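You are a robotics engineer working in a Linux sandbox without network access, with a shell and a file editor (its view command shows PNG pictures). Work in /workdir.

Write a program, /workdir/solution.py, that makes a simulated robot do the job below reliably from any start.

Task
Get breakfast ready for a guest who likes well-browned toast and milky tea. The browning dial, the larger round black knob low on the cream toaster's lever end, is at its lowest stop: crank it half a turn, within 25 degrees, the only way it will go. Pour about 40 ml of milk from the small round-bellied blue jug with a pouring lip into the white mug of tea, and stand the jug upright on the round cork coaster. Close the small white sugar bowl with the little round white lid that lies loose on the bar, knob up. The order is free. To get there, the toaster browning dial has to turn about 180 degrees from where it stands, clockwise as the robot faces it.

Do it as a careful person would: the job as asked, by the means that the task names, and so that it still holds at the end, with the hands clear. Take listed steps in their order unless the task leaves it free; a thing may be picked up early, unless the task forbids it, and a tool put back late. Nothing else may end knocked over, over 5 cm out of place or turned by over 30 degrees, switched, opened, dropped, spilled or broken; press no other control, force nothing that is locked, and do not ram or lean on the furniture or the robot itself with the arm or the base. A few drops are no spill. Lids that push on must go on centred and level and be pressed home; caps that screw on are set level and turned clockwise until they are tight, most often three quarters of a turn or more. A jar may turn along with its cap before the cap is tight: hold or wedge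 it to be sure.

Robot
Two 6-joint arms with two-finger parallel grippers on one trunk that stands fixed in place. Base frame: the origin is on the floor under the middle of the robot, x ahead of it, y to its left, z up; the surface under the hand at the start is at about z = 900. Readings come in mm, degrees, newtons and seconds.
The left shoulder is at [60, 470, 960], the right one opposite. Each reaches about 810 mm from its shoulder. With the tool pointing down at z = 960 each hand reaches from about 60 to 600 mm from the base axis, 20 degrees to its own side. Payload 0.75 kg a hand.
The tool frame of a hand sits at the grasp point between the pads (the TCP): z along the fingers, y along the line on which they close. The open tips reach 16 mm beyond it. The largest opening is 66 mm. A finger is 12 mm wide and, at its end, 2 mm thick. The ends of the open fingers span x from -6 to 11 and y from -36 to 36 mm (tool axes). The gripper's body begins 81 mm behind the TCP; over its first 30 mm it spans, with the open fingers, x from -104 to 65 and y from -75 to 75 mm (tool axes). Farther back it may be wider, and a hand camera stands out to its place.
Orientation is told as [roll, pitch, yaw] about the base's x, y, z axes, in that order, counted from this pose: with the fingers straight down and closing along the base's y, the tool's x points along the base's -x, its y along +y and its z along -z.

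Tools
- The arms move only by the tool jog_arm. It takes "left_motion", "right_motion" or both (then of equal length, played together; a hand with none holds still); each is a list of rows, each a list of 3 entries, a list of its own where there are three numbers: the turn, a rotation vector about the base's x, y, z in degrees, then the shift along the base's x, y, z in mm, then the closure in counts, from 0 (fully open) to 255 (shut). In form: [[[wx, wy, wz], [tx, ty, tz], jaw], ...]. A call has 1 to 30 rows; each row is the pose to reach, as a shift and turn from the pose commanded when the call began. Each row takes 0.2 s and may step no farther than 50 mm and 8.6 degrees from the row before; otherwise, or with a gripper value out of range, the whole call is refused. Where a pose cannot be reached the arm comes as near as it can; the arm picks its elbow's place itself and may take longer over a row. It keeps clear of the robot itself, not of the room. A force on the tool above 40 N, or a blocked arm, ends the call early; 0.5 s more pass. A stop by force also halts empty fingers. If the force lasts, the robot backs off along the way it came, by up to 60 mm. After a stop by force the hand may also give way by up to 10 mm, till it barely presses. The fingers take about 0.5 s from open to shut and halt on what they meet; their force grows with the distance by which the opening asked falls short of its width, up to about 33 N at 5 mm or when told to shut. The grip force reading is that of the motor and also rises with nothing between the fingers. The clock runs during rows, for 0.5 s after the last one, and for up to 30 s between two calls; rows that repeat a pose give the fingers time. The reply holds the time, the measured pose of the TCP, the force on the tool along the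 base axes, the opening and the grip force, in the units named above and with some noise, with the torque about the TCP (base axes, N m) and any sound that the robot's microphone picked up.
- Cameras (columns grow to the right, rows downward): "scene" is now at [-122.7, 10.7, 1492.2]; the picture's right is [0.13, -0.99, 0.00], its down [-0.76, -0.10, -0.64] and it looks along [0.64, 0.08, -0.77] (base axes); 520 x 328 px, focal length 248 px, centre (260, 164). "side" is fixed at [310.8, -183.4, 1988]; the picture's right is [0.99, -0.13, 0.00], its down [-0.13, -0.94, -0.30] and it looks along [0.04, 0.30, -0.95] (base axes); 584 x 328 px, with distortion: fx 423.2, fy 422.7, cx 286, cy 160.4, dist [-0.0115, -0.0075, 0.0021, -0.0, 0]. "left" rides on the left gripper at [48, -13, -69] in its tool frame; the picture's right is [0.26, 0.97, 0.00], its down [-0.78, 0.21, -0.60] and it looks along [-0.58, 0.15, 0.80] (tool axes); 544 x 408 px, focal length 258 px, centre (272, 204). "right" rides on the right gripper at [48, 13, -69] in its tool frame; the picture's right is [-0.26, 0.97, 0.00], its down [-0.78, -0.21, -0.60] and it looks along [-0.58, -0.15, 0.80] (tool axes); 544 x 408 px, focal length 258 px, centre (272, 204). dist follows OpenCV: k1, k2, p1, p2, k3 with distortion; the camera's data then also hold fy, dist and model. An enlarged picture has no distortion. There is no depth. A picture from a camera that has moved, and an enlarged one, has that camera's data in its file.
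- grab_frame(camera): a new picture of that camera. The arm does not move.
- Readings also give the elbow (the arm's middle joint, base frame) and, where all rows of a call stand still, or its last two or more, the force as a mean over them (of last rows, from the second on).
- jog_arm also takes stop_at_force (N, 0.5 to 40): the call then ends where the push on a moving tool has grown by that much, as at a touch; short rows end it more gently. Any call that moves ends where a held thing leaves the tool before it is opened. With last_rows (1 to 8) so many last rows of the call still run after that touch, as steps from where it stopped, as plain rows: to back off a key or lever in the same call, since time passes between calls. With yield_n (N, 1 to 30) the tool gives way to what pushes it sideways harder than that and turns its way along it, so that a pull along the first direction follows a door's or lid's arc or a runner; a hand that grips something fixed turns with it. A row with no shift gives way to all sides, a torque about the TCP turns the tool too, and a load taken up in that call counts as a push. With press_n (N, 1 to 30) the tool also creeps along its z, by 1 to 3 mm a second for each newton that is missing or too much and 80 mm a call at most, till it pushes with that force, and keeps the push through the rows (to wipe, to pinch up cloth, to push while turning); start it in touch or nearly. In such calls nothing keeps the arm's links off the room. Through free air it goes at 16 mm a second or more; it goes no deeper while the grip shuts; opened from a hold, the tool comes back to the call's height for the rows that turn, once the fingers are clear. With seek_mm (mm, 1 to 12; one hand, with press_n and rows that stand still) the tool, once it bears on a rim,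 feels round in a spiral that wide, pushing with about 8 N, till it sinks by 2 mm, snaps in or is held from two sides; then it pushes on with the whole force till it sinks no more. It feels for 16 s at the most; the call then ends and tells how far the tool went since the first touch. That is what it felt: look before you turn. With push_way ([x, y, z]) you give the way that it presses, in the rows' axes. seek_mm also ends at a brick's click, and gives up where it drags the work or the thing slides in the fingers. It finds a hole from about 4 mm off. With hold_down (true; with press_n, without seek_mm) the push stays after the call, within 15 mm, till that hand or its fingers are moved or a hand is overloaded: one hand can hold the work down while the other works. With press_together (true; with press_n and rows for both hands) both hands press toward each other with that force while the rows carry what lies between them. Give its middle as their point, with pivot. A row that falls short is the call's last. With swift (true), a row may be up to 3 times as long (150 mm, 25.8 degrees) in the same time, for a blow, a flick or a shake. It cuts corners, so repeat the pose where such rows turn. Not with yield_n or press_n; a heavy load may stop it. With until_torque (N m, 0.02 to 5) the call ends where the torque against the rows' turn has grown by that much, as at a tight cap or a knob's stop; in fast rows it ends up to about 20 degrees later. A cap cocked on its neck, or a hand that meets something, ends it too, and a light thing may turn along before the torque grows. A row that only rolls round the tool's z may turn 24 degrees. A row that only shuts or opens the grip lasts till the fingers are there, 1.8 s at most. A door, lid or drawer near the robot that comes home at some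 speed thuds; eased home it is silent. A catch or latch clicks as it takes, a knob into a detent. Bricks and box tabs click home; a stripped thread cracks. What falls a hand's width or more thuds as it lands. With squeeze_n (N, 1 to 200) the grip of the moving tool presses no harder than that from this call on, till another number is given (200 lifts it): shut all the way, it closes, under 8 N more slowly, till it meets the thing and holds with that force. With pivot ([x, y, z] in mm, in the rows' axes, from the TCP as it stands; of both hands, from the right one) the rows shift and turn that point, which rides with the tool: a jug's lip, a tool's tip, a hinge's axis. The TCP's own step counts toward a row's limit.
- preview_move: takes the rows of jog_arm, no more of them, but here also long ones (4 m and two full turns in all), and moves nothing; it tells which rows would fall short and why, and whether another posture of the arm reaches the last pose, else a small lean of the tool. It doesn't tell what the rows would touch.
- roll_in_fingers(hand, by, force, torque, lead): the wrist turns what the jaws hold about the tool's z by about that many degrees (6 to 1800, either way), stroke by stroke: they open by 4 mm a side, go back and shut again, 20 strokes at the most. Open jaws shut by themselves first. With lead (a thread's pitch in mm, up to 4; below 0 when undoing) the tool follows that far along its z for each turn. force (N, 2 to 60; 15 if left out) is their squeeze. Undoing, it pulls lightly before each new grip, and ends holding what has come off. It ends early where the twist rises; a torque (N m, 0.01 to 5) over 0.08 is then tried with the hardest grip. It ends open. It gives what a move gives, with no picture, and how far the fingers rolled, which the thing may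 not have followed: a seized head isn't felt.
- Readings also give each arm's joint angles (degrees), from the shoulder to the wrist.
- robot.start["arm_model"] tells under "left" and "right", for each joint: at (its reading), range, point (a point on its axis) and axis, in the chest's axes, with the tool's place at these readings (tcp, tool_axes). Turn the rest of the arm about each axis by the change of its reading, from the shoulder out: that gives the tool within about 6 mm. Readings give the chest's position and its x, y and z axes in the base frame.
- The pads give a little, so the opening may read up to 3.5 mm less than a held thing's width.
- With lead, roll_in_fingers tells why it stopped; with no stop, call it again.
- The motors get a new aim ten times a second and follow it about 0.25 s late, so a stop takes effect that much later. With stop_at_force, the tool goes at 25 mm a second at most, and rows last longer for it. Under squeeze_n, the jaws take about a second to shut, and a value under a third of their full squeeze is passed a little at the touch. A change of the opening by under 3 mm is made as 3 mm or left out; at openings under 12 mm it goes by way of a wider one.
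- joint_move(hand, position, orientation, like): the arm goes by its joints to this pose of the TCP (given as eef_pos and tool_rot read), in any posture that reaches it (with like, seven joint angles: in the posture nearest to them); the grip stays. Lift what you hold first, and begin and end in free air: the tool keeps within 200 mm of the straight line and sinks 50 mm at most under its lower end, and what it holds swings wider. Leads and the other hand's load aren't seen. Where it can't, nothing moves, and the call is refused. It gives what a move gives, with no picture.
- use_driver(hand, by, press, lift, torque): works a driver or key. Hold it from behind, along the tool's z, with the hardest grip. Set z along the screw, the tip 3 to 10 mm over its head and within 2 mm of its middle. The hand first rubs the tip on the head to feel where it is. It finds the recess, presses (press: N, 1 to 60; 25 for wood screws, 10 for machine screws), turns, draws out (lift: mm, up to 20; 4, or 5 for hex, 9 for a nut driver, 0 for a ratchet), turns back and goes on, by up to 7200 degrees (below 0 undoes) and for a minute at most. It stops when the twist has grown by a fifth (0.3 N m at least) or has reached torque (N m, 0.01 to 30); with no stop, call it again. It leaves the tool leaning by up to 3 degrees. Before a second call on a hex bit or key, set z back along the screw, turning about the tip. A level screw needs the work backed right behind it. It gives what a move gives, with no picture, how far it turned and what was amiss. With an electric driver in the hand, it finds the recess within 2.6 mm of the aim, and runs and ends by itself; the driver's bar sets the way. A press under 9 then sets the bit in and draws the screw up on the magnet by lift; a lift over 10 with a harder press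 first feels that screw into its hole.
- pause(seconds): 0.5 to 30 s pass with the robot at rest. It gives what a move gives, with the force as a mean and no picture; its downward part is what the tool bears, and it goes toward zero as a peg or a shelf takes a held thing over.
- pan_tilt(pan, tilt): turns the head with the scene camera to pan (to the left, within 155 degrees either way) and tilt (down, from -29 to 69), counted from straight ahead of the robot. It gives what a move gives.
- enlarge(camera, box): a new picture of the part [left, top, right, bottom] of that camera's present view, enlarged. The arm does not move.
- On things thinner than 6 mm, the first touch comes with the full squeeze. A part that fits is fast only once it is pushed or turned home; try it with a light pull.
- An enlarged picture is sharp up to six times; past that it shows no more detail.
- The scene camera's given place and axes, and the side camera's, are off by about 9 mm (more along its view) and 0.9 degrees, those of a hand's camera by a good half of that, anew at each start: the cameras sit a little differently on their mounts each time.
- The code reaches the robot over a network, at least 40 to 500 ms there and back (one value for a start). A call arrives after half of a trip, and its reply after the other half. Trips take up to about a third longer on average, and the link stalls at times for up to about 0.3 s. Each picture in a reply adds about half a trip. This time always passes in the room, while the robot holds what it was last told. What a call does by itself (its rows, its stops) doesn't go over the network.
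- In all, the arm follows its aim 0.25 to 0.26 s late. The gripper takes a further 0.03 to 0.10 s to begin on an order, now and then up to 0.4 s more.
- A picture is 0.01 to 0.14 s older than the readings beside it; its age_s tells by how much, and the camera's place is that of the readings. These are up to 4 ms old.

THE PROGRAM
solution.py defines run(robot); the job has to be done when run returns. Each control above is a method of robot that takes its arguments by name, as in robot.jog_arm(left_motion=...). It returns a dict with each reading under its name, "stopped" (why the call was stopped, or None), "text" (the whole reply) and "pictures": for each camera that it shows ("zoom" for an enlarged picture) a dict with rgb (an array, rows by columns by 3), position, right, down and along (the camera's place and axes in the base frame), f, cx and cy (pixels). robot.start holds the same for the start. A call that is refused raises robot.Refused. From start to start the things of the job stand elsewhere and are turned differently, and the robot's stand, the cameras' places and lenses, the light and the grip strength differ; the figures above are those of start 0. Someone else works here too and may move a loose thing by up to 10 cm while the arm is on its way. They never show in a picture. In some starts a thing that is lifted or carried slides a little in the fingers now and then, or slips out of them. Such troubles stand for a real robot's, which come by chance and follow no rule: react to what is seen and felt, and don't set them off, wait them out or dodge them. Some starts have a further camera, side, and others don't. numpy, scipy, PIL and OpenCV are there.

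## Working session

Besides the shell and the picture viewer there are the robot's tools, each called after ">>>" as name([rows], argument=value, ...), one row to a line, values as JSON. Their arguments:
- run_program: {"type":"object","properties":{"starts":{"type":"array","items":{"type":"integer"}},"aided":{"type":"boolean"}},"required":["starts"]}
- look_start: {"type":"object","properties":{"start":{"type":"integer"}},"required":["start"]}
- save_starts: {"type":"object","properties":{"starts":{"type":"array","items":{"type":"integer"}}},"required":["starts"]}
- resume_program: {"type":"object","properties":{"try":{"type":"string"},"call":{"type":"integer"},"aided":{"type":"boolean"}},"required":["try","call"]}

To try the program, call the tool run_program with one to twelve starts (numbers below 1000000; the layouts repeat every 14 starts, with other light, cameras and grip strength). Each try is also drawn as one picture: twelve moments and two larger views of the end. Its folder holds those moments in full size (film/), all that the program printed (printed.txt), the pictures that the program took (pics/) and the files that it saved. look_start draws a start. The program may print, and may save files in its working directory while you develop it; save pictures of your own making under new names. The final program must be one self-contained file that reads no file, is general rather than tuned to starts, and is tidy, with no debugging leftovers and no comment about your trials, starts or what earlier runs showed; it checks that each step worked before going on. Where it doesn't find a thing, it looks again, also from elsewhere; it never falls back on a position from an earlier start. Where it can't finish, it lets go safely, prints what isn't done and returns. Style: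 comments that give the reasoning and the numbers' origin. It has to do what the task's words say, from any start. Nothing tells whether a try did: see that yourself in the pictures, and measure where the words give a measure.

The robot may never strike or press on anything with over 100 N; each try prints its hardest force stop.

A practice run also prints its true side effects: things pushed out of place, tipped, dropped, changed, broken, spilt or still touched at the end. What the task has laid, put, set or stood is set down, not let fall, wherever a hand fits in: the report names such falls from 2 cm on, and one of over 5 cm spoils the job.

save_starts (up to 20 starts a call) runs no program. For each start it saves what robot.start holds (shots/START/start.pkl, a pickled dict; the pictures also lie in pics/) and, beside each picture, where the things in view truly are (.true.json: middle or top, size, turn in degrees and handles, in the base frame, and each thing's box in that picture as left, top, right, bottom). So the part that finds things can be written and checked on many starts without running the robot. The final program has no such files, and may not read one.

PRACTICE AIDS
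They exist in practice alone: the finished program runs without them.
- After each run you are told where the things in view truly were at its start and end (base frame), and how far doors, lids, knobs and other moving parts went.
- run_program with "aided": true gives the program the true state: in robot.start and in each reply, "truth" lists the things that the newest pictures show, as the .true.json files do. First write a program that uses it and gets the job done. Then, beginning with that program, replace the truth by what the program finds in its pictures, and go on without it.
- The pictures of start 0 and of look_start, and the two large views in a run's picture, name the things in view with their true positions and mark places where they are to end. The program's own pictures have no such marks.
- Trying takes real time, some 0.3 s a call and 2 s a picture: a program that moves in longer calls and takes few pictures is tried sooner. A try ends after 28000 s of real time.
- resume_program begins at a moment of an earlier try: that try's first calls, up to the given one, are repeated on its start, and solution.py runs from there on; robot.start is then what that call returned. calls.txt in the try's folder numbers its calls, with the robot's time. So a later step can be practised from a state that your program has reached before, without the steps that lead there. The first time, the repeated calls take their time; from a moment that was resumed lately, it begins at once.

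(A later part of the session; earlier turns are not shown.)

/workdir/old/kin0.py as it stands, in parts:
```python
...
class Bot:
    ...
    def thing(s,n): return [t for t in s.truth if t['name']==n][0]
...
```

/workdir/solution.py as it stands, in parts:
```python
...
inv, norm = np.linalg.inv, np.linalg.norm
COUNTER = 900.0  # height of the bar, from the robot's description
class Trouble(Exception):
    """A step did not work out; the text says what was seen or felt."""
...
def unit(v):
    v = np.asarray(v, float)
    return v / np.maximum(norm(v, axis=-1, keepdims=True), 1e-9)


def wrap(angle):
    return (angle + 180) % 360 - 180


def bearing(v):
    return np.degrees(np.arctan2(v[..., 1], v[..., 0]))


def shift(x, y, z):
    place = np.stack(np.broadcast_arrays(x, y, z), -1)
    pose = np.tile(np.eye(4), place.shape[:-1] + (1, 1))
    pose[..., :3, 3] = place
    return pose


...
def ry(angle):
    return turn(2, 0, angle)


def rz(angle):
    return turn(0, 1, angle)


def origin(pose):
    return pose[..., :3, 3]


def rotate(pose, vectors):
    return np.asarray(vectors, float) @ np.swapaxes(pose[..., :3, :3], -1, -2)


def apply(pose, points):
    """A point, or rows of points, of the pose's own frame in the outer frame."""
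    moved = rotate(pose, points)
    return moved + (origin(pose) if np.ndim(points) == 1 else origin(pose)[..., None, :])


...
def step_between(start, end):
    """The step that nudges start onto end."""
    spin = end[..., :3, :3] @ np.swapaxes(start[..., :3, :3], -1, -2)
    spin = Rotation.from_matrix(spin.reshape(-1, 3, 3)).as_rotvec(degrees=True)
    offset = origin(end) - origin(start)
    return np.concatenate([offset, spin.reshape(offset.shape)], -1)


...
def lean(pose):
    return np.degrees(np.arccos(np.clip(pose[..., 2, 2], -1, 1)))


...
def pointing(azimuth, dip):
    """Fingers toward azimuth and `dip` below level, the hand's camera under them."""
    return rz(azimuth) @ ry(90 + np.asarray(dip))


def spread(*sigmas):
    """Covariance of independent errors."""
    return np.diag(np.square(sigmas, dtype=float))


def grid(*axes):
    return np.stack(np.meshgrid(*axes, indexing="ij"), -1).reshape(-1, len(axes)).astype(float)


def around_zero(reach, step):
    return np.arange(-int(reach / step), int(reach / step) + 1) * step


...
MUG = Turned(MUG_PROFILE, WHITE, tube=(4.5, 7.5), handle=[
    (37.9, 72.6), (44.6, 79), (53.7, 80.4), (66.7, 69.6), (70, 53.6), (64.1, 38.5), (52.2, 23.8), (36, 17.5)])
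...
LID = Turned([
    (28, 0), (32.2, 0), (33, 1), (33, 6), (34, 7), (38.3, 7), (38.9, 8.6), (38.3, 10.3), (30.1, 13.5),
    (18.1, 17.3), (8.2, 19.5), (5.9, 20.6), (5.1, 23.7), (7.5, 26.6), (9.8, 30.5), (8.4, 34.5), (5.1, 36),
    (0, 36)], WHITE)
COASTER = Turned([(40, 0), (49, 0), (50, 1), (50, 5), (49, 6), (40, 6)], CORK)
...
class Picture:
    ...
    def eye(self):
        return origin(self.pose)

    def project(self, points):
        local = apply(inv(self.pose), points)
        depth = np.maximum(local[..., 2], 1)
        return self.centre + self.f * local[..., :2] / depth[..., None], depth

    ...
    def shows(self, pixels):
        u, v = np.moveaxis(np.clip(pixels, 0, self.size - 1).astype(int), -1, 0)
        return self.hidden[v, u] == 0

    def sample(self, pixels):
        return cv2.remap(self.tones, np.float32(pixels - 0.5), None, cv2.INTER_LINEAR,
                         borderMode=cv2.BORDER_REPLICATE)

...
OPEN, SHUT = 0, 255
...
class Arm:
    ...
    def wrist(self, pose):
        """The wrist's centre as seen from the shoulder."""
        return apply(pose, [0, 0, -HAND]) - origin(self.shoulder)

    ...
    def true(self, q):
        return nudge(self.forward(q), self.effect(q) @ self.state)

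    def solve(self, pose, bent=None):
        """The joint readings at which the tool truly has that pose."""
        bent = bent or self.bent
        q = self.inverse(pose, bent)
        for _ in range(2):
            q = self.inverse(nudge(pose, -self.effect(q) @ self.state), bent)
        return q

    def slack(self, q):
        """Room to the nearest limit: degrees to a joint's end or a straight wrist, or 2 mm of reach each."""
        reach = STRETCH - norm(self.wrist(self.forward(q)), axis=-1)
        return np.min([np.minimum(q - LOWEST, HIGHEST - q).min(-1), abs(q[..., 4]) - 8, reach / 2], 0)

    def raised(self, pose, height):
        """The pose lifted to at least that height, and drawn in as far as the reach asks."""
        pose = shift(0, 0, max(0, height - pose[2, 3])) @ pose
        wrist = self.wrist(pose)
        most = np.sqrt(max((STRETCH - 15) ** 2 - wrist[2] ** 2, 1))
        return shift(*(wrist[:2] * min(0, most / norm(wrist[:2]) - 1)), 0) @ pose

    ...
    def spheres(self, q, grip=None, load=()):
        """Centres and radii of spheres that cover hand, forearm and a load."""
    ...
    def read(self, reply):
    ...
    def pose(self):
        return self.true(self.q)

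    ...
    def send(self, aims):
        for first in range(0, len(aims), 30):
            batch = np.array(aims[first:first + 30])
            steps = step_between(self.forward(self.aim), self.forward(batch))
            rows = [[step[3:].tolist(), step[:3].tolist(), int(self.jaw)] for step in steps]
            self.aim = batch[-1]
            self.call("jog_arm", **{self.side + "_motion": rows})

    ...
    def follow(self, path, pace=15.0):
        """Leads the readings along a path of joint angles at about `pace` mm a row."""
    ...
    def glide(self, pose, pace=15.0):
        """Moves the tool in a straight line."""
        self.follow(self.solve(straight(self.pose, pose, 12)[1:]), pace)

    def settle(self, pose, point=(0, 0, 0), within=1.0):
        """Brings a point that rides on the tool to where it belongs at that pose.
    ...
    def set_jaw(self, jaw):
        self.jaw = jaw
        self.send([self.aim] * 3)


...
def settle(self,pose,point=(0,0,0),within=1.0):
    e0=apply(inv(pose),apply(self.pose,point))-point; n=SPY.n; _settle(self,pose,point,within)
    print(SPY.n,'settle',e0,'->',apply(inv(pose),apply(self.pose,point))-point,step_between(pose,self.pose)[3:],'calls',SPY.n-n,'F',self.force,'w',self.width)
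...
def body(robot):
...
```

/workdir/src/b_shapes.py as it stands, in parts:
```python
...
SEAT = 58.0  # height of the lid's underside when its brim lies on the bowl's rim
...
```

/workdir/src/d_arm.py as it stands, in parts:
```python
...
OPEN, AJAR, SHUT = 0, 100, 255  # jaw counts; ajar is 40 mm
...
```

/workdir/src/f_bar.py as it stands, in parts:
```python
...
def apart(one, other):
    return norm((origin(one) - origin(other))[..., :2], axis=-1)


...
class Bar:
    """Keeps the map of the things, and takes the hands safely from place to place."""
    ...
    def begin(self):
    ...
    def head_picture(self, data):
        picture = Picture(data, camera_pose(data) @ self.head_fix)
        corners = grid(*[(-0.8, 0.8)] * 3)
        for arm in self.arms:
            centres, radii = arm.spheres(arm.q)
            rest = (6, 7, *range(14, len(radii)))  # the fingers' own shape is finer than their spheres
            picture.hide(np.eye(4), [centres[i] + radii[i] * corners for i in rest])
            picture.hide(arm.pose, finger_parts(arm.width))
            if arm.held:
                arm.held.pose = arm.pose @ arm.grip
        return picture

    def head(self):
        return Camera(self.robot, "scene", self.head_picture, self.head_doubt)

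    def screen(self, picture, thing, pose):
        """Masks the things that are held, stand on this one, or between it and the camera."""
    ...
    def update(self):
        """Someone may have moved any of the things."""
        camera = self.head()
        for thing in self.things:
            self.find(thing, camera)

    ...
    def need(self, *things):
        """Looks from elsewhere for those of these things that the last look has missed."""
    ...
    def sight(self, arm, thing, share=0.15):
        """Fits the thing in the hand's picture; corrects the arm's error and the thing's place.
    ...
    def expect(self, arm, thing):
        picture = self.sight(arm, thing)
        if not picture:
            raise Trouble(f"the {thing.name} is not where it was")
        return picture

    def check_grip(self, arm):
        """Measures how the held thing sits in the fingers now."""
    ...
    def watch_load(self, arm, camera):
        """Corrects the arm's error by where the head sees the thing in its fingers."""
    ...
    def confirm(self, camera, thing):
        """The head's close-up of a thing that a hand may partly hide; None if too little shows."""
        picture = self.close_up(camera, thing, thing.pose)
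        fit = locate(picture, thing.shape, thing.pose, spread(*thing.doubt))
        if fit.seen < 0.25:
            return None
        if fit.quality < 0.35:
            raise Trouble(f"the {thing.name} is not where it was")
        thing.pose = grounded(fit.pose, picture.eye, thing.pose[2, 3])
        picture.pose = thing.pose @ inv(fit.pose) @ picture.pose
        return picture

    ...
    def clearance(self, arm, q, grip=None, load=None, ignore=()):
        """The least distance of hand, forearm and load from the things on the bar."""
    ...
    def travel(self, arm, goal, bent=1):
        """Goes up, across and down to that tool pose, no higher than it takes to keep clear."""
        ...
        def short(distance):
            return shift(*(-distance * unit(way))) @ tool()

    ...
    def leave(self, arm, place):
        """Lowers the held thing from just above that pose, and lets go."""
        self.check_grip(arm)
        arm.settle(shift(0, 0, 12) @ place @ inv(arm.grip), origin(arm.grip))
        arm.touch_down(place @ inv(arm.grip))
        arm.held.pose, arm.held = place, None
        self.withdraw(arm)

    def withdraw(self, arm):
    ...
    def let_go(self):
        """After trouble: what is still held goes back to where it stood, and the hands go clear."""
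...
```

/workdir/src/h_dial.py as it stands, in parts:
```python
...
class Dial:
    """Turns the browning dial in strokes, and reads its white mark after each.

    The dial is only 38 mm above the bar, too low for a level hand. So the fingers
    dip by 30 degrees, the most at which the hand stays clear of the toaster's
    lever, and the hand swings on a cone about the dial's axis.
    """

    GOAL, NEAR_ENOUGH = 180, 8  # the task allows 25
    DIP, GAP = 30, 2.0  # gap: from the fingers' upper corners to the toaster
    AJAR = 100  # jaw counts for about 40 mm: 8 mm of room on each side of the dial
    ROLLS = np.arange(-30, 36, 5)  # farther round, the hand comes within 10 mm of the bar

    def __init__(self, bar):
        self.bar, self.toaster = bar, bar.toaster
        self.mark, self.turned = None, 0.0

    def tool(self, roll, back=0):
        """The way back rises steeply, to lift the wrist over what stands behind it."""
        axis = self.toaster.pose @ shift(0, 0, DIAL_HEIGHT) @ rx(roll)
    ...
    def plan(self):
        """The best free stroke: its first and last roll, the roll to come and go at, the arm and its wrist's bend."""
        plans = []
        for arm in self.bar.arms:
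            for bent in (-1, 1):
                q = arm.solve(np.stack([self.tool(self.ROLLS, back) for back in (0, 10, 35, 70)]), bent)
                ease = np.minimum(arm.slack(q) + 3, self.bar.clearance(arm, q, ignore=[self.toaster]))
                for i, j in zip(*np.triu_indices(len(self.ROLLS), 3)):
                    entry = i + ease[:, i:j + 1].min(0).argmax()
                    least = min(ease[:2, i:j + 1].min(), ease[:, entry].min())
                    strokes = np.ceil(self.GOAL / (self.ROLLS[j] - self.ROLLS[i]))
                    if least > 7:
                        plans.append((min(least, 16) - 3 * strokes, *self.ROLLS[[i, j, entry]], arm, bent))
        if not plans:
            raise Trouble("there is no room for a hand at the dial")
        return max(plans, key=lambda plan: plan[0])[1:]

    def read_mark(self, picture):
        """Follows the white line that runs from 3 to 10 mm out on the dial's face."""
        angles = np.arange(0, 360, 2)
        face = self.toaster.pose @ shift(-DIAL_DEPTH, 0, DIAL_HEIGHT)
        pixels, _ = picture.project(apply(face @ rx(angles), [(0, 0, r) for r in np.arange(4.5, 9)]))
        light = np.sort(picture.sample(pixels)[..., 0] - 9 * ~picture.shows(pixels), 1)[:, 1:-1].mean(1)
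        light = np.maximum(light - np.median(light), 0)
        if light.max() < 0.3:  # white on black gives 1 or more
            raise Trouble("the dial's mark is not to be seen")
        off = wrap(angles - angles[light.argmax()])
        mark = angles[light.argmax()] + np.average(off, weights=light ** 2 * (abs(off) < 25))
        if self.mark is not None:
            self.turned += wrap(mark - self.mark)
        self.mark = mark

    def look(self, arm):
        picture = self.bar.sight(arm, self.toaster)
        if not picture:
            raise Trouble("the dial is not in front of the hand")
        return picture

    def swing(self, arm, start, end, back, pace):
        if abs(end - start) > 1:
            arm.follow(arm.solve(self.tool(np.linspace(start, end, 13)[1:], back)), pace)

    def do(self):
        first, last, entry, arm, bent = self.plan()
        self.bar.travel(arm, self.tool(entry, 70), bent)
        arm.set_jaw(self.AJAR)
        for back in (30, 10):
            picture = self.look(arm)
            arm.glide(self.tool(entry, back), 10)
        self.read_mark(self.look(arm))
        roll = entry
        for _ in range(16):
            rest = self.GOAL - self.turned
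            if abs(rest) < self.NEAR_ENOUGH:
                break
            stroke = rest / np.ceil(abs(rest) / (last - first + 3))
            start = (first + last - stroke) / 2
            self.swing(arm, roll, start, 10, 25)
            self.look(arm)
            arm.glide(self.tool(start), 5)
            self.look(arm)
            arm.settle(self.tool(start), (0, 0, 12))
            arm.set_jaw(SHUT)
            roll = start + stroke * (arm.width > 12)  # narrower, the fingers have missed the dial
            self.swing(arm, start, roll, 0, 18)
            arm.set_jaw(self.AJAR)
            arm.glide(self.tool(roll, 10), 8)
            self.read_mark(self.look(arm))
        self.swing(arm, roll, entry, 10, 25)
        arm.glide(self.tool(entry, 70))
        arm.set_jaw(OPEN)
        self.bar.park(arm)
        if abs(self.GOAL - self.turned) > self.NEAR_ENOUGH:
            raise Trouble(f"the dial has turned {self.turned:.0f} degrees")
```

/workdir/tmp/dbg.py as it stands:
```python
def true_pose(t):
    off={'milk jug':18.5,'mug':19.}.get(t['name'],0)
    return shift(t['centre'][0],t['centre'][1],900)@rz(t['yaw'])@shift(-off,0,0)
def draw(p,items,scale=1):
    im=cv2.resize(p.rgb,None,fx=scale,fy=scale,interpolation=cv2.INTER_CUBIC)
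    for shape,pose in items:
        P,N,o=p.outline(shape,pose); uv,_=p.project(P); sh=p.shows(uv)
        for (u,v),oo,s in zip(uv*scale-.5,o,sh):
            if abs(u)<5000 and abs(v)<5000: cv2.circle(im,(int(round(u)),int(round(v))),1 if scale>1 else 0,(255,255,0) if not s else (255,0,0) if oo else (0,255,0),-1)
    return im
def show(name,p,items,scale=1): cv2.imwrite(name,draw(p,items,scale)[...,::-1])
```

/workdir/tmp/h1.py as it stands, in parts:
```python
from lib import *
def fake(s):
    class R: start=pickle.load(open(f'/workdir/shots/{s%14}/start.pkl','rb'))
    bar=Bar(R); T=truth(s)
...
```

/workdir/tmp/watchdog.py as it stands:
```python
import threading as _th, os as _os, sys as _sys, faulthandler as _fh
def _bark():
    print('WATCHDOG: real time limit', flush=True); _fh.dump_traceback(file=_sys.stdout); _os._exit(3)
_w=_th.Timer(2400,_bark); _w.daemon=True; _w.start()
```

```bash
cd /workdir && python3 - <<'E'
s=open('src/f_bar.py').read()
s=s.replace('''lets go."""
        self.check_grip(arm)
''','''lets go."""
''')
s=s.replace('''                    if arm.held:
                        self.travel(arm, shift(0, 0, 25)''','''                    if arm.held:
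                        with suppress(Trouble):
                            self.check_grip(arm)
                        self.travel(arm, shift(0, 0, 25)''')
s=s.replace('''        fit = locate(picture, thing.shape, thing.pose, spread(*thing.doubt))
        if fit.seen < 0.25:
            return None
        if fit.quality < 0.35:''','''        fit = locate(picture, thing.shape, thing.pose, spread(5, 5, 2, 0.7, 0.7, 3))
        if fit.seen < 0.25:
            return None
        if fit.quality < 0.42:''')
open('src/f_bar.py','w').write(s)
E
cat > src/g_milk.py <<'E'
# -------------------------------------------------------------------- milk

def neck_grip(dip, aside):
    """The tool's pose on the jug: the fingers dip by `dip` and point `aside` degrees off the lip's way.

    The belly (75 mm) is wider than the hand opens, the neck (58 mm) is not. At
    a height of 89 the pads bear on both sides of the waist, so the jug can't swing.
    """
    return shift(0, 0, 89) @ pointing(180 + aside, dip) @ shift(-3, 0, -2)


class Hold:
    """One arm's hold of the jug; grip is the jug's pose in the tool frame."""

    # Dips, and the angles off the lip at which the fingers then pass handle and lip by 3 mm or more.
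    ANGLES = [(dip, side * aside) for dip, asides in ((55, (0, 25, 48, 140, 180)), (45, (0, 25, 47, 140, 160)),
                                                      (35, (0, 30, 140, 180)), (25, (0, 22)))
              for aside in asides for side in ((1, -1) if aside % 180 else (1,))]

    def __init__(self, arm, dip, aside, grip=None):
        self.arm, self.dip, self.aside = arm, dip, aside
        self.grip = inv(neck_grip(dip, aside)) if grip is None else grip
        self.tool = inv(self.grip)
        self.way = pointing(180 + aside, min(dip, 38))[:3, 2]  # just steep enough to pass over the handle


LIP = np.array([-39.0, 0, 100])
BORE = 33.9  # the mug's inner radius where the tea stands
# What the jug can hold (ml) at a tilt, reckoned from its inner profile.
TILTS, HOLDS_ML = np.array([(40, 185), (45, 168), (50, 145), (55, 119), (60, 91), (65, 65), (70, 41), (75, 22),
                            (80, 8), (86, 0)]).T
DRY_TILT = 42  # only a jug that is two thirds full would run at this tilt


def pouring(mug, azimuth, skew, tilt):
    """The jug's pose when tilted toward `azimuth`, with its lip `skew` degrees off that way.

    The lip is 14 mm short of the mug's middle, since the stream runs forward,
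    and so high that the jug's shoulder passes the rim by 15 mm.
    """
    height = MUG.height + np.interp(tilt, (30, 40, 50, 60, 70), (68, 49, 36, 26, 22))
    return shift(*origin(mug)) @ rz(azimuth) @ shift(-14, 0, height) @ ry(tilt) @ rz(180 + skew) @ shift(*-LIP)


def tea_level(picture, mug):
    """Height of the tea in the mug: the topmost edge on the far inner wall. None if it doesn't show.

    Clear tea makes a darker step there and milky tea a paler one, so any change of tone counts.
    """
    heights = np.arange(48, 89, 0.25)
    around = shift(*origin(mug)) @ rz(bearing(origin(mug) - picture.eye) + around_zero(68, 3))
    wall = apply(around, [(BORE, 0, height) for height in heights])
    ray = picture.eye - wall
    at_rim = wall + ray * ((mug[2, 3] + MUG.height - wall[..., 2]) / ray[..., 2])[..., None]
    pixels, _ = picture.project(wall)
    shown = picture.shows(pixels) & (norm((at_rim - origin(mug))[..., :2], axis=-1) < BORE - 2)
    shown = np.logical_and.accumulate(shown[:, ::-1], 1)[:, ::-1]  # in view all the way down from the rim
    tones = picture.sample(pixels)
    change, shown, heights = tones[:, 6:] - tones[:, :-6], shown[:, :-6], heights[3:-3]
    strength = np.array([norm(np.median(change[column, i], 0)) if column.sum() >= 10 else np.nan
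                         for i, column in enumerate(shown.T)])
    edges = np.flatnonzero(strength > 0.06)  # the bare wall gives under 0.035, the tea's edge 0.1 to 0.4
    if not len(edges) or edges[-1] < 8 or np.isnan(strength[edges[-1] - 8]):
        return None
    near = slice(edges[-1] - 8, edges[-1] + 4)
    return heights[near][np.flatnonzero(strength[near] > strength[near].max() / 2)[-1]] - 1  # the edge is 2 mm wide


def effort(ease):
    """What a step with that much room costs in a plan; an easy one costs 1."""
    return 1 + (np.clip(16 - ease, 0, 20) / 7) ** 2 + 30 * (ease < 0) + 1000 * (ease < -4)


class Milk:
    """Pours the milk and stands the jug on the coaster.

    Often no one hold reaches jug, mug and coaster. The jug is then set down on
    the way and taken anew, perhaps by the other hand. Choices are compared by
    their ease: the least room to any limit of the arm or to any thing, in
    degrees or steps of about 2 mm.
    """

    name = "the milk"
    AMOUNT = 40
    CENTRED = 14  # the jug's foot is wholly on the coaster up to 23 mm off its middle

    def __init__(self, bar):
        self.bar, self.jug, self.mug, self.coaster = bar, bar.jug, bar.mug, bar.coaster
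        self.holds = [Hold(arm, *angles) for arm in bar.arms for angles in Hold.ANGLES]
        self.first_level, self.poured = None, 0.0
        self.tilt = DRY_TILT  # the steepest so far

    # Planning

    def ease(self, hold, tools, ignore=()):
        q = hold.arm.solve(tools, 1)
        ease = hold.arm.slack(q)
        fine = ease > -4
        ease[fine] = np.minimum(ease[fine], self.bar.clearance(hold.arm, q[fine], hold.grip, self.jug, ignore) / 1.5)
        return ease

    def effort_at(self, hold, places):
        """Of taking or leaving the jug at each of these poses."""
        moves = (np.eye(4), shift(*(-60 * hold.way)), shift(0, 0, 25))
        ease = self.ease(hold, np.stack([places @ move @ hold.tool for move in moves]), [self.coaster]).min(0)
        return effort(ease) + 0.03 * abs(hold.dip - 45)  # at 45 the hand's camera sees the jug best

    def best_pour(self, hold):
        """Effort, azimuth and skew of the best way to pour with this hold.

        Tilting a little beside the lip turns the fingers outward and so gains
        reach; up to 30 degrees the lip is still the rim's lowest point.
        """
        if abs(hold.aside) > 90:  # from the lip's side the hand would be in the mug's way
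            return np.inf, 0, 0
        azimuth, skew = grid(np.arange(0, 360, 10), np.sign(hold.aside) * np.array([0, 10, 20, 28])).T
        jugs = np.stack([pouring(self.mug.pose, azimuth, skew, tilt) for tilt in (DRY_TILT, 55, 68, 82)])
        handle = apply(self.mug.pose, [(46, 0, 78), (58, 0, 77), (68, 0, 66)])
        centres = apply(jugs, self.jug.spheres[:, :3])
        over_handle = (norm(centres[..., None, :] - handle, axis=-1).min(-1) - self.jug.spheres[:, 3]).min(-1)
        ease = np.minimum(self.ease(hold, jugs @ hold.tool, [self.mug]), over_handle / 1.5 - 1).min(0)
        efforts = effort(ease) + (skew / 18) ** 2 - 0.002 * ease
        best = efforts.argmin()
        return efforts[best], azimuth[best], skew[best]

    def places(self):
        """Poses to set the jug down at: on the coaster, and on bare spots in among the job's things."""
        others = [thing.pose for thing in self.bar.things if thing.pose is not None and thing is not self.jug]
        among = [thing.pose[:2, 3] for thing in self.bar.things if thing.seen and thing is not self.bar.toaster]
        hull = cv2.convexHull(np.float32(among))
        spots = [shift(x, y, COUNTER) for x, y in grid(np.arange(280, 640, 40), around_zero(480, 40))
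                 if cv2.pointPolygonTest(hull, (x, y), True) > -10
                 and apart(np.array(others), shift(x, y, 0)).min() > 105]
        spots = [shift(*apply(self.coaster.pose, [0, 0, COASTER.height]))] + spots[::len(spots) // 30 + 1]
        return np.concatenate([spot @ rz(np.arange(0, 360, 15)) for spot in spots])

    def outlook(self, places):
        """The effort still to come with the jug standing at each place: after the pour, and before it."""
        table = np.array([self.effort_at(hold, places) for hold in self.holds])

        def relayed(efforts):
            for _ in range(2):
                efforts = np.minimum(efforts, (table + (table + efforts).min(1, keepdims=True)).min(0))
            return efforts

        after = relayed(np.where(apart(places, self.coaster.pose) < 1, 0, np.inf))
        if self.enough():
            return after, after
        pours = np.array([self.best_pour(hold)[0] for hold in self.holds])
        return after, relayed((table + (pours + (table + after).min(1))[:, None]).min(0))

    def options(self, hold, places, after, before):
        """With the jug in this hold: the effort of pouring now, and of setting it down first."""
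        row = self.effort_at(hold, places)
        return np.inf if self.enough() else self.best_pour(hold)[0] + (row + after).min(), (row + before).min()

    # Measuring

    def enough(self):
        return self.poured > self.AMOUNT - 6

    def measure(self, camera, most=np.inf):
        """Reads from the tea's rise how much is poured; False if the reading fails or can't be true."""
        picture = self.bar.confirm(camera, self.mug)
        level = picture and tea_level(picture, self.mug.pose)
        if not level:
            return False
        self.first_level = self.first_level or level
        poured = (level - self.first_level) * np.pi * BORE ** 2 / 1000
        plausible = self.poured - 8 < poured < self.poured + most
        if plausible:
            self.poured = poured
        return plausible

    def out_of_view(self, arm, pose, eye):
        """The nearest pose at which hand and jug leave the mug's mouth open to the head camera."""
        offsets = grid(around_zero(125, 25), around_zero(125, 25), [0, 40, 80])
        q = arm.solve(shift(*offsets.T) @ pose)
        centres, radii = arm.spheres(q, arm.grip, self.jug.spheres)
        mouth = apply(self.mug.pose, [0, 0, MUG.height])
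        free = (norm(np.cross(centres - mouth, unit(eye - mouth)), axis=-1) - radii).min(-1)
        room = np.minimum(arm.slack(q), self.bar.clearance(arm, q, arm.grip, self.jug) - 15)
        return shift(*offsets[np.argmax(np.minimum(free, 35) - 0.1 * norm(offsets, axis=1) - 999 * (room < 0))]) @ pose

    # Doing

    def next_tilt(self):
        """Aims a little short. Until milk is seen to run, no step can give more than 30 ml."""
        wanted = 0.85 * (self.AMOUNT - self.poured) if self.poured > 5 else 30
        return max(np.interp(wanted - np.interp(self.tilt, TILTS, HOLDS_ML), -HOLDS_ML, TILTS), self.tilt + 0.7)

    def pour(self, hold):
        bar, arm = self.bar, hold.arm
        _, azimuth, skew = self.best_pour(hold)

        def tool(tilt):
            return pouring(self.mug.pose, azimuth, skew, tilt) @ inv(arm.grip)

        def hover():
            """So high that the jug's foot is above the mug's rim."""
            return arm.raised(tool(DRY_TILT), tool(DRY_TILT)[2, 3] + 35)

        def tip(end, pace):
            tilts = np.linspace(lean(arm.pose @ arm.grip), end, 10)[1:]
            arm.follow(arm.solve(tool(tilts)), pace)

        def rise():
            if lean(arm.pose @ arm.grip) > DRY_TILT + 3:
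                tip(DRY_TILT, 15)
            arm.glide(hover(), 10)

        def look(most):
            bar.check_grip(arm)
            camera = bar.head()
            bar.watch_load(arm, camera)
            if not self.measure(camera, most):
                rise()
                bar.travel(arm, self.out_of_view(arm, hover(), camera.whole.eye))
                if not self.measure(bar.head()):
                    raise Trouble("the tea's level is not to be seen")
                return False
            return True

        # The jug comes upright, with the wrist where it will be for the pour.
        upright = rz(bearing(hover()[:3, 2]) - bearing(hold.tool[:3, 2])) @ hold.tool
        upright = arm.raised(shift(*(arm.wrist(hover()) - arm.wrist(upright))) @ upright, COUNTER + 205)
        bar.travel(arm, upright)
        bar.check_grip(arm)
        bar.watch_load(arm, bar.head())
        try:
            bar.travel(arm, hover())
            in_place = look(8)
            for _ in range(12):
                if self.poured > self.AMOUNT - 3 or self.tilt >= TILTS[-1]:
                    break
                if not in_place:
                    bar.travel(arm, hover())
                    bar.check_grip(arm)
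                if lean(arm.pose @ arm.grip) < DRY_TILT + 3:
                    arm.glide(tool(DRY_TILT), 6)
                    arm.settle(tool(DRY_TILT), apply(arm.grip, LIP), 1.5)
                    tip(max(DRY_TILT, self.tilt - 3), 8)
                tilt, before = self.next_tilt(), self.tilt
                tip(tilt, 4)
                self.robot_wait(arm)
                self.tilt = max(lean(arm.pose @ arm.grip), before + 0.5)
                in_place = look(np.interp(before, TILTS, HOLDS_ML) - np.interp(tilt, TILTS, HOLDS_ML) + 12)
        finally:
            if arm.width > 10:
                if apart(arm.pose @ arm.grip @ shift(*LIP), self.mug.pose) < 30:
                    rise()
                bar.travel(arm, upright)

    def robot_wait(self, arm):
        arm.send([arm.aim] * 8)

    def set_down(self, hold, place):
        bar, arm = self.bar, hold.arm
        on_coaster = apart(place, self.coaster.pose) < 1
        bar.travel(arm, shift(0, 0, 30) @ place @ inv(arm.grip))
        bar.check_grip(arm)
        camera = bar.head()
        bar.watch_load(arm, camera)
        if on_coaster and bar.confirm(camera, self.coaster):
            place[:2, 3] = self.coaster.pose[:2, 3]
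        bar.leave(arm, place)

    def lack(self):
        """What is still to be done, by a new look; empty if nothing."""
        self.bar.need(self.jug, self.mug, self.coaster)
        self.measure(self.bar.head())
        if not self.enough() and self.tilt < TILTS[-1]:
            return f"only {max(self.poured, 0):.0f} ml of milk are in the tea"
        return "the jug is not on the coaster" * bool(apart(self.jug.pose, self.coaster.pose) > self.CENTRED)

    def do(self, allowed=None):
        """Takes the jug once, pours if that is due, and sets it down; if given, only at allowed places."""
        bar, jug, places = self.bar, self.jug, self.places()
        after, before = self.outlook(places)
        if allowed:
            after, before = (np.where(allowed(places), efforts, np.inf) for efforts in (after, before))
        efforts = [self.effort_at(hold, jug.pose[None])[0] for hold in self.holds]
        efforts = [first + min(self.options(hold, places, after, before)) if first < 1000 else np.inf
                   for hold, first in zip(self.holds, efforts)]
        if min(efforts) > 1000:
            raise Trouble("the hands can't bring the jug to both the mug and the coaster")
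        hold = self.holds[np.argmin(efforts)]
        bar.take(hold.arm, jug, lambda: jug.pose @ hold.tool, rotate(jug.pose, hold.way), (52, 63))
        hold = Hold(hold.arm, hold.dip, hold.aside, hold.arm.grip)
        now, later = self.options(hold, places, after, before)
        if now < later + 1:
            self.pour(hold)
            bar.check_grip(hold.arm)
            hold = Hold(hold.arm, hold.dip, hold.aside, hold.arm.grip)
        efforts = self.effort_at(hold, places) + (after if now < later + 1 else before)
        self.set_down(hold, places[efforts.argmin()] if efforts.min() < 1000 else bar.taken_from)


E
python3 - <<'E'
s=open('/workdir/src/h_dial.py').read()
s=s.replace('''    GOAL, NEAR''','''    name = "the dial"
    GOAL, NEAR''')
s=s.replace('''    AJAR = 100  # jaw counts for about 40 mm: 8 mm of room on each side of the dial\n''','').replace("self.AJAR","AJAR")
s=s.replace('''    def __init__(self, bar):
        self.bar, self.toaster = bar, bar.toaster''','''    def __init__(self, bar, milk):
        self.bar, self.toaster, self.milk = bar, bar.toaster, milk''')
s=s.replace('''        if not plans:
            raise Trouble("there is no room for a hand at the dial")
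        return max(plans, key=lambda plan: plan[0])[1:]''','''        return plans and max(plans, key=lambda plan: plan[0])[1:]''')
s=s.replace("light.max() < 0.3:  # white on black gives 1 or more","light.max() < 0.15:  # even in the hand's shadow it gives 0.4")
a=s.index("    def look(")
s=s[:a]+'''    def swing(self, arm, start, end, back, pace):
        if abs(end - start) > 1:
            arm.follow(arm.solve(self.tool(np.linspace(start, end, 13)[1:], back)), pace)

    def lack(self):
        return f"the dial has turned {self.turned:.0f} degrees" * bool(abs(self.GOAL - self.turned) > self.NEAR_ENOUGH)

    def do(self):
        bar = self.bar
        bar.need(self.toaster)
        plan = self.plan()
        if not plan:
            # The hand is 180 wide, and the jug's handle stands 75 off its axis.
            if not bar.jug.seen or abs(bar.jug.pose[1, 3] - self.toaster.pose[1, 3]) > 180:
                raise Trouble("there is no room for a hand at the dial")
            bar.need(bar.mug, bar.coaster)
            self.milk.do(lambda places: abs(places[:, 1, 3] - self.toaster.pose[1, 3]) > 190)
            return
        first, last, entry, arm, bent = plan
        bar.travel(arm, self.tool(entry, 110), bent)
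        arm.set_jaw(AJAR)
        for back in (45, 10):
            bar.expect(arm, self.toaster)
            arm.glide(self.tool(entry, back), 10)
        self.read_mark(bar.expect(arm, self.toaster))
        roll = entry
        for _ in range(16):
            if not self.lack():
                break
            rest = self.GOAL - self.turned
            stroke = rest / np.ceil(abs(rest) / (last - first + 3))
            if abs(1.2 * stroke) < last - first:  # play in the arm takes about a sixth of a stroke
                stroke *= 1.15
            start = (first + last - stroke) / 2
            self.swing(arm, roll, start, 10, 25)
            bar.expect(arm, self.toaster)
            arm.glide(self.tool(start), 5)
            bar.expect(arm, self.toaster)
            arm.settle(self.tool(start), (0, 0, 12))
            arm.set_jaw(SHUT)
            roll = start + stroke * (arm.width > 12)  # narrower, the fingers have missed the dial
            self.swing(arm, start, roll, 0, 18)
            arm.set_jaw(AJAR)
            arm.glide(self.tool(roll, 10), 8)
            self.read_mark(bar.expect(arm, self.toaster))
        self.swing(arm, roll, entry, 10, 25)
        bar.withdraw(arm)


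'''
s=s.replace('''            if abs(1.2 * stroke) < last - first:  # play in the arm takes about a sixth of a stroke
                stroke *= 1.15
''','')
open('/workdir/src/h_dial.py','w').write(s)
E
cat > src/i_lid.py <<'E'
# --------------------------------------------------------------------- lid

class Lid:
    """Takes the lid by its knob and sets it into the sugar bowl, whose mouth is 1.4 mm wider all round."""

    name = "the lid"

    def __init__(self, bar):
        self.bar, self.lid, self.bowl = bar, bar.lid, bar.bowl

    def seat(self):
        return shift(*apply(self.bowl.pose, [0, 0, SEAT]))

    def tool(self, azimuth, dip):
        """The knob's widest part, at a height of 30.5, lies 7 mm behind the fingers' ends."""
        return shift(0, 0, 30.5) @ pointing(azimuth, dip) @ shift(-3, 0, -9)

    def best(self, arm, place, dip):
        """Ease and azimuth of the best way for that hand to stand over that place."""
        azimuths = np.arange(-180, 180, 10)
        tools = shift(*origin(place)) @ self.tool(azimuths, dip)
        q = arm.solve(np.stack([tools, tools @ shift(0, 0, -100)]), 1)
        ease = np.minimum(np.minimum(arm.slack(q), 30), self.bar.clearance(arm, q, ignore=[self.lid])).min(0)
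        ease = ease - 0.03 * abs(q[0, :, 3]) - 0.03 * abs(q[0, :, 5])  # the wrist is truest near its middle
        return ease.max(), azimuths[ease.argmax()]

    def plan(self):
        plans = []
        for arm in self.bar.arms:
            for dip in (50, 60, 70, 80):
                (take, first), (leave, second) = (self.best(arm, place, dip) for place in (self.lid.pose, self.seat()))
                plans.append((min(take, leave) - 0.1 * abs(dip - 65), arm, dip, first, second))
        ease, *plan = max(plans, key=lambda plan: plan[0])
        if ease < -3:
            raise Trouble("no hand reaches both the lid and the sugar bowl")
        return plan

    def lack(self):
        """A lid that rests on the rim with its flange stands 3.5 mm too high and leans by 5 degrees."""
        bar = self.bar
        bar.need(self.lid, self.bowl)
        if apart(self.lid.pose, self.bowl.pose) > 45:
            return "the lid is not on the sugar bowl"
        picture = bar.confirm(bar.head(), self.bowl)
        if picture:
            picture.hidden[3:-3, 3:-3], picture.gradients = 0, {}
            fit = locate(bar.screen(picture, self.lid, self.seat()), LID, self.seat(), spread(4, 4, 3, 3, 3, 1))
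            offset = norm(np.cross(fit.step[:3], unit(origin(fit.pose) - picture.eye)))
            print("lid check", fit.quality, offset, lean(fit.pose), fit.step)
            if offset > 2.8 or lean(fit.pose) > 3.5:
                return "the lid lies askew on the sugar bowl"
        return ""

    def do(self):
        bar, lid = self.bar, self.lid
        arm, dip, first, second = self.plan()
        tool = self.tool(first, dip)
        bar.take(arm, lid, lambda: shift(*origin(lid.pose)) @ tool, tool[:3, 2], (12, 24))

        def place():
            return self.seat() @ rz(second + 90 - bearing(inv(arm.grip)[:3, 1]))

        def above(height, aside=0):
            return shift(*rotate(rz(second), [-0.4 * abs(aside), aside, height])) @ place() @ inv(arm.grip)

        # The lid hides what is under it, so the hand first looks at the bowl from beside it.
        sides = arm.solve(np.array([above(25, aside) for aside in (-70, 70)]))
        room = np.minimum(arm.slack(sides), bar.clearance(arm, sides, arm.grip, lid, [self.bowl]))
        bar.travel(arm, arm.true(sides[room.argmax()]))
        bar.check_grip(arm)
        bar.expect(arm, self.bowl)
        arm.glide(above(22), 10)
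        bar.check_grip(arm)
        bar.confirm(bar.head(), self.bowl)
        bar.sight(arm, self.bowl, 0.05)
        bar.leave(arm, place())


E
cat > src/z_run.py <<'E'
# --------------------------------------------------------------- the whole job

def run(robot):
    bar = Bar(robot)
    milk = Milk(bar)
    # The dial comes first, since the coaster often lies in front of it.
    jobs, lacks = [Dial(bar, milk), milk, Lid(bar)], {}
    with suppress(Trouble):
        bar.begin()
    for _ in range(3):  # later rounds check that all still holds, and retry what was blocked
        idle = True
        for job in jobs:
            for _ in range(6):
                try:
                    lacks[job] = f"{job.name} could not be checked"
                    lacks[job] = job.lack()
                    if not lacks[job]:
                        break
                    idle = False
                    job.do()
                except Trouble as trouble:
                    print(f"Trouble with {job.name}: {trouble}.")
                    bar.let_go()
                bar.update()
        if idle:
            break
    undone = [lack for lack in lacks.values() if lack]
    print("Not done: " + "; ".join(undone) + "." if undone else
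          f"Done: dial turned {jobs[0].turned:.0f} degrees, {milk.poured:.0f} ml poured, jug and lid in place.")
E
cat > build.sh <<'E'
#!/bin/bash
# dev build: ./build.sh [tmp/xN.py]     final build: ./build.sh final
cd /workdir
if [ "$1" = final ]; then cat src/*.py > solution.py; else cat tmp/watchdog.py src/*.py tmp/dbg.py tmp/dev.py "$@" > solution.py; fi; python3 -m py_compile solution.py
E
cat > tmp/dev.py <<'E'
import pickle, time, builtins, traceback
np.set_printoptions(suppress=True,linewidth=220,precision=1,legacy='1.25')
LOG=[]; _detail=open('detail.txt','w',buffering=1)
def note(*a): builtins.print(SPY.n if SPY else 0,*a,file=_detail)
def print(*a,**k): builtins.print(SPY.n if SPY else 0,*a,**k); note('>>',*a)
class Spy:
    def __init__(s,r): s.r=r; s.start=r.start; s.Refused=r.Refused; s.n=0; s.t=0; s.real={}
    def __getattr__(s,name):
        def f(**k):
            t0=time.time(); r=getattr(s.r,name)(**k); s.n+=1; s.real[name]=s.real.get(name,0)+time.time()-t0; s.t=r.get('t',s.t)
            if r.get('stopped'): print('STOPPED',r['stopped'])
            if 'heard' in r['text']: note([l for l in r['text'].split('\n') if 'heard' in l])
            LOG.append(('call',s.n,name,k,{a:b for a,b in r.items() if a not in('truth',)})); return r
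        return f
SPY=None
_locate=locate
def locate(picture,shape,prior,cov):
    f=_locate(picture,shape,prior,cov)
    name=([k for k in ('JUG','MUG','BOWL','LID','COASTER','PANEL') if globals()[k] is shape]+['plain'])[0]
    LOG.append(('fit',SPY.n,name,dict(f=picture.f,cx=picture.centre[0],cy=picture.centre[1]),picture.pose,np.packbits(picture.hidden),prior,cov,f.pose,f.quality))
    note('  fit',name,'hand' if picture.f<400 else 'head',sys._getframe(1).f_code.co_name,'q%.2f s%.2f z%.1f'%(f.quality,f.seen,f.surprise),f.step)
    return f
import sys
def spy(cls,name,after,loud=False):
    old=getattr(cls,name)
    def new(self,*a,**k):
        r=old(self,*a,**k); (print if loud else note)(name,*after(self,r,*a,**k)); return r
    setattr(cls,name,new)
spy(Arm,'settle',lambda s,r,pose,point=(0,0,0),w=1:(apply(s.pose,point)-apply(pose,point),step_between(pose,s.pose)[3:]))
spy(Arm,'touch_down',lambda s,r,pose:(step_between(pose,s.pose),))
spy(Arm,'set_jaw',lambda s,r,j:(j,s.width))
spy(Arm,'calibrate',lambda s,r:(r,step_between(s.mount,s.camera)))
spy(Dial,'read_mark',lambda s,r,p:(round(s.mark),round(s.turned)))
spy(Dial,'plan',lambda s,r:(r and (r[:3],r[3].side,r[4]),))
spy(Lid,'plan',lambda s,r:(r[0].side,r[1:]))
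spy(Milk,'measure',lambda s,r,*a:(r,s.first_level,'ml %.1f tilt %.1f'%(s.poured,s.tilt)))
_take=Bar.take
def take(self,arm,thing,tool,way,w):
    g=inv(thing.pose)@tool(); print('take',thing.name,arm.side,origin(thing.pose)[:2],'dip',round(lean(g)-90),'aside',round(wrap(bearing(g[:3,2])-180))); _take(self,arm,thing,tool,way,w); note('grip vs plan',step_between(inv(g),arm.grip))
Bar.take=take
_pour=Milk.pour
def pour(self,hold):
    print('pour',np.array(self.best_pour(hold))); _pour(self,hold); print('poured %.1f tilt %.1f'%(self.poured,self.tilt))
Milk.pour=pour
_tl=tea_level
def tea_level(p,m):
    r=_tl(p,m); LOG.append(('tea',SPY.n,p.pose,np.packbits(p.hidden),m,r)); note('  tea',r); return r
spy(Bar,'travel',lambda s,r,arm,goal,bent=1:(arm.side,step_between(goal,arm.pose),'clear',s.clearance(arm,arm.q,arm.grip,arm.held).round()))
spy(Bar,'update',lambda s,r:[(t.name,t.seen,None if t.pose is None else origin(t.pose)) for t in s.things])
spy(Bar,'begin',lambda s,r:[(t.name,t.seen,None if t.pose is None else origin(t.pose)) for t in s.things])
_run=run
def devrun(robot,body):
    global SPY
    SPY=Spy(robot); t=time.time()
    try: body(SPY)
    finally: pickle.dump(LOG,open('log.pkl','wb')); print('robot t',round(SPY.t),'real',round(time.time()-t),'cpu',round(time.process_time()))
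def run(robot): devrun(robot,_run)
E
cat > tmp/h8.py <<'E'
from h1 import *
for s in map(int,sys.argv[1:]) if sys.argv[1:] else range(14):
    bar=fake(s); m=Milk(bar); out=[]; t0=time.time()
    for t in bar.things: t.seen=True
    for step in range(5):
        if m.enough() and apart(bar.jug.pose,bar.coaster.pose)<5: break
        P=m.places(); after,before=m.outlook(P)
        E=[m.effort_at(h,bar.jug.pose[None])[0] for h in m.holds]
        E2=[f+min(m.options(h,P,after,before)) if f<1000 else np.inf for h,f in zip(m.holds,E)]
        i=np.argmin(E2); h=m.holds[i]; now,later=m.options(h,P,after,before); po=now<later+1
        row=m.effort_at(h,P); k=(row+(after if po else before)).argmin()
        out.append(f"{h.arm.side[0]} {h.dip}/{h.aside} e{E[i]:.1f} "+("pour(%.1f az%d sk%d) "%m.best_pour(h) if po else "")+f"-> {origin(P[k]).round().astype(int)} e{row[k]:.1f}")
        bar.jug.pose=P[k]
        if po: m.poured=40
    print(s,len(P)//24,'%.0fs'%(time.time()-t0),' | '.join(out),flush=True)
E
sed -i 's/-W 2400//; s/Timer(2400/Timer(3600/' tmp/watchdog.py; ./build.sh && cd tmp && timeout 550 python3 h8.py
```

```text
0 14 3s l 45/47 e1.0 pour(1.3 az230 sk10) -> [386 408 906] e1.0
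1 16 10s l 45/-140 e1.0 -> [480 -40 900] e1.0 | r 45/-47 e1.0 pour(1.5 az120 sk-10) -> [480 -40 900] e1.0 | l 45/-140 e1.0 -> [464 358 906] e1.0
2 16 3s r 25/-22 e1.6 pour(1.7 az110 sk-10) -> [322 200 906] e1.6
3 20 11s l 45/140 e1.0 -> [360   0 900] e1.0 | r 45/-47 e1.0 pour(0.9 az120 sk0) -> [360 -40 900] e1.0 | l 45/-47 e1.0 -> [350 302 906] e1.0
4 27 9s r 45/47 e1.0 pour(3.4 az290 sk28) -> [360 -80 900] e1.0 | l 45/0 e1.0 -> [430 264 906] e1.0
5 21 4s l 45/-47 e1.0 pour(1.3 az60 sk-10) -> [297 430 906] e1.0
6 16 3s l 45/-47 e1.0 pour(2.2 az60 sk-20) -> [356 388 906] e1.0
7 25 4s l 45/47 e1.0 pour(2.1 az240 sk10) -> [438 232 906] e1.0
8 15 3s r 45/-47 e1.0 pour(2.4 az130 sk-20) -> [344 121 906] e1.0
9 28 4s r 25/-22 e1.6 pour(1.3 az120 sk-10) -> [289 221 906] e2.0
10 19 3s l 45/47 e1.0 pour(4.0 az220 sk28) -> [283 348 906] e1.0
11 20 7s r 45/-47 e1.0 pour(3.7 az130 sk-28) -> [400 -40 900] e1.0 | l 45/-47 e1.0 -> [437 248 906] e1.0
12 28 5s l 45/-47 e1.0 pour(6.2 az110 sk0) -> [309 135 906] e1.0
13 21 4s l 45/-47 e1.0 pour(3.8 az40 sk-28) -> [339 271 906] e1.0
```

```bash
cd /workdir && sed -i 's|np.clip(16 - ease, 0, 20) / 7|np.clip(16 - ease, 0, 20) / 6|' src/g_milk.py && ./build.sh
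```

```text
(no output)
```

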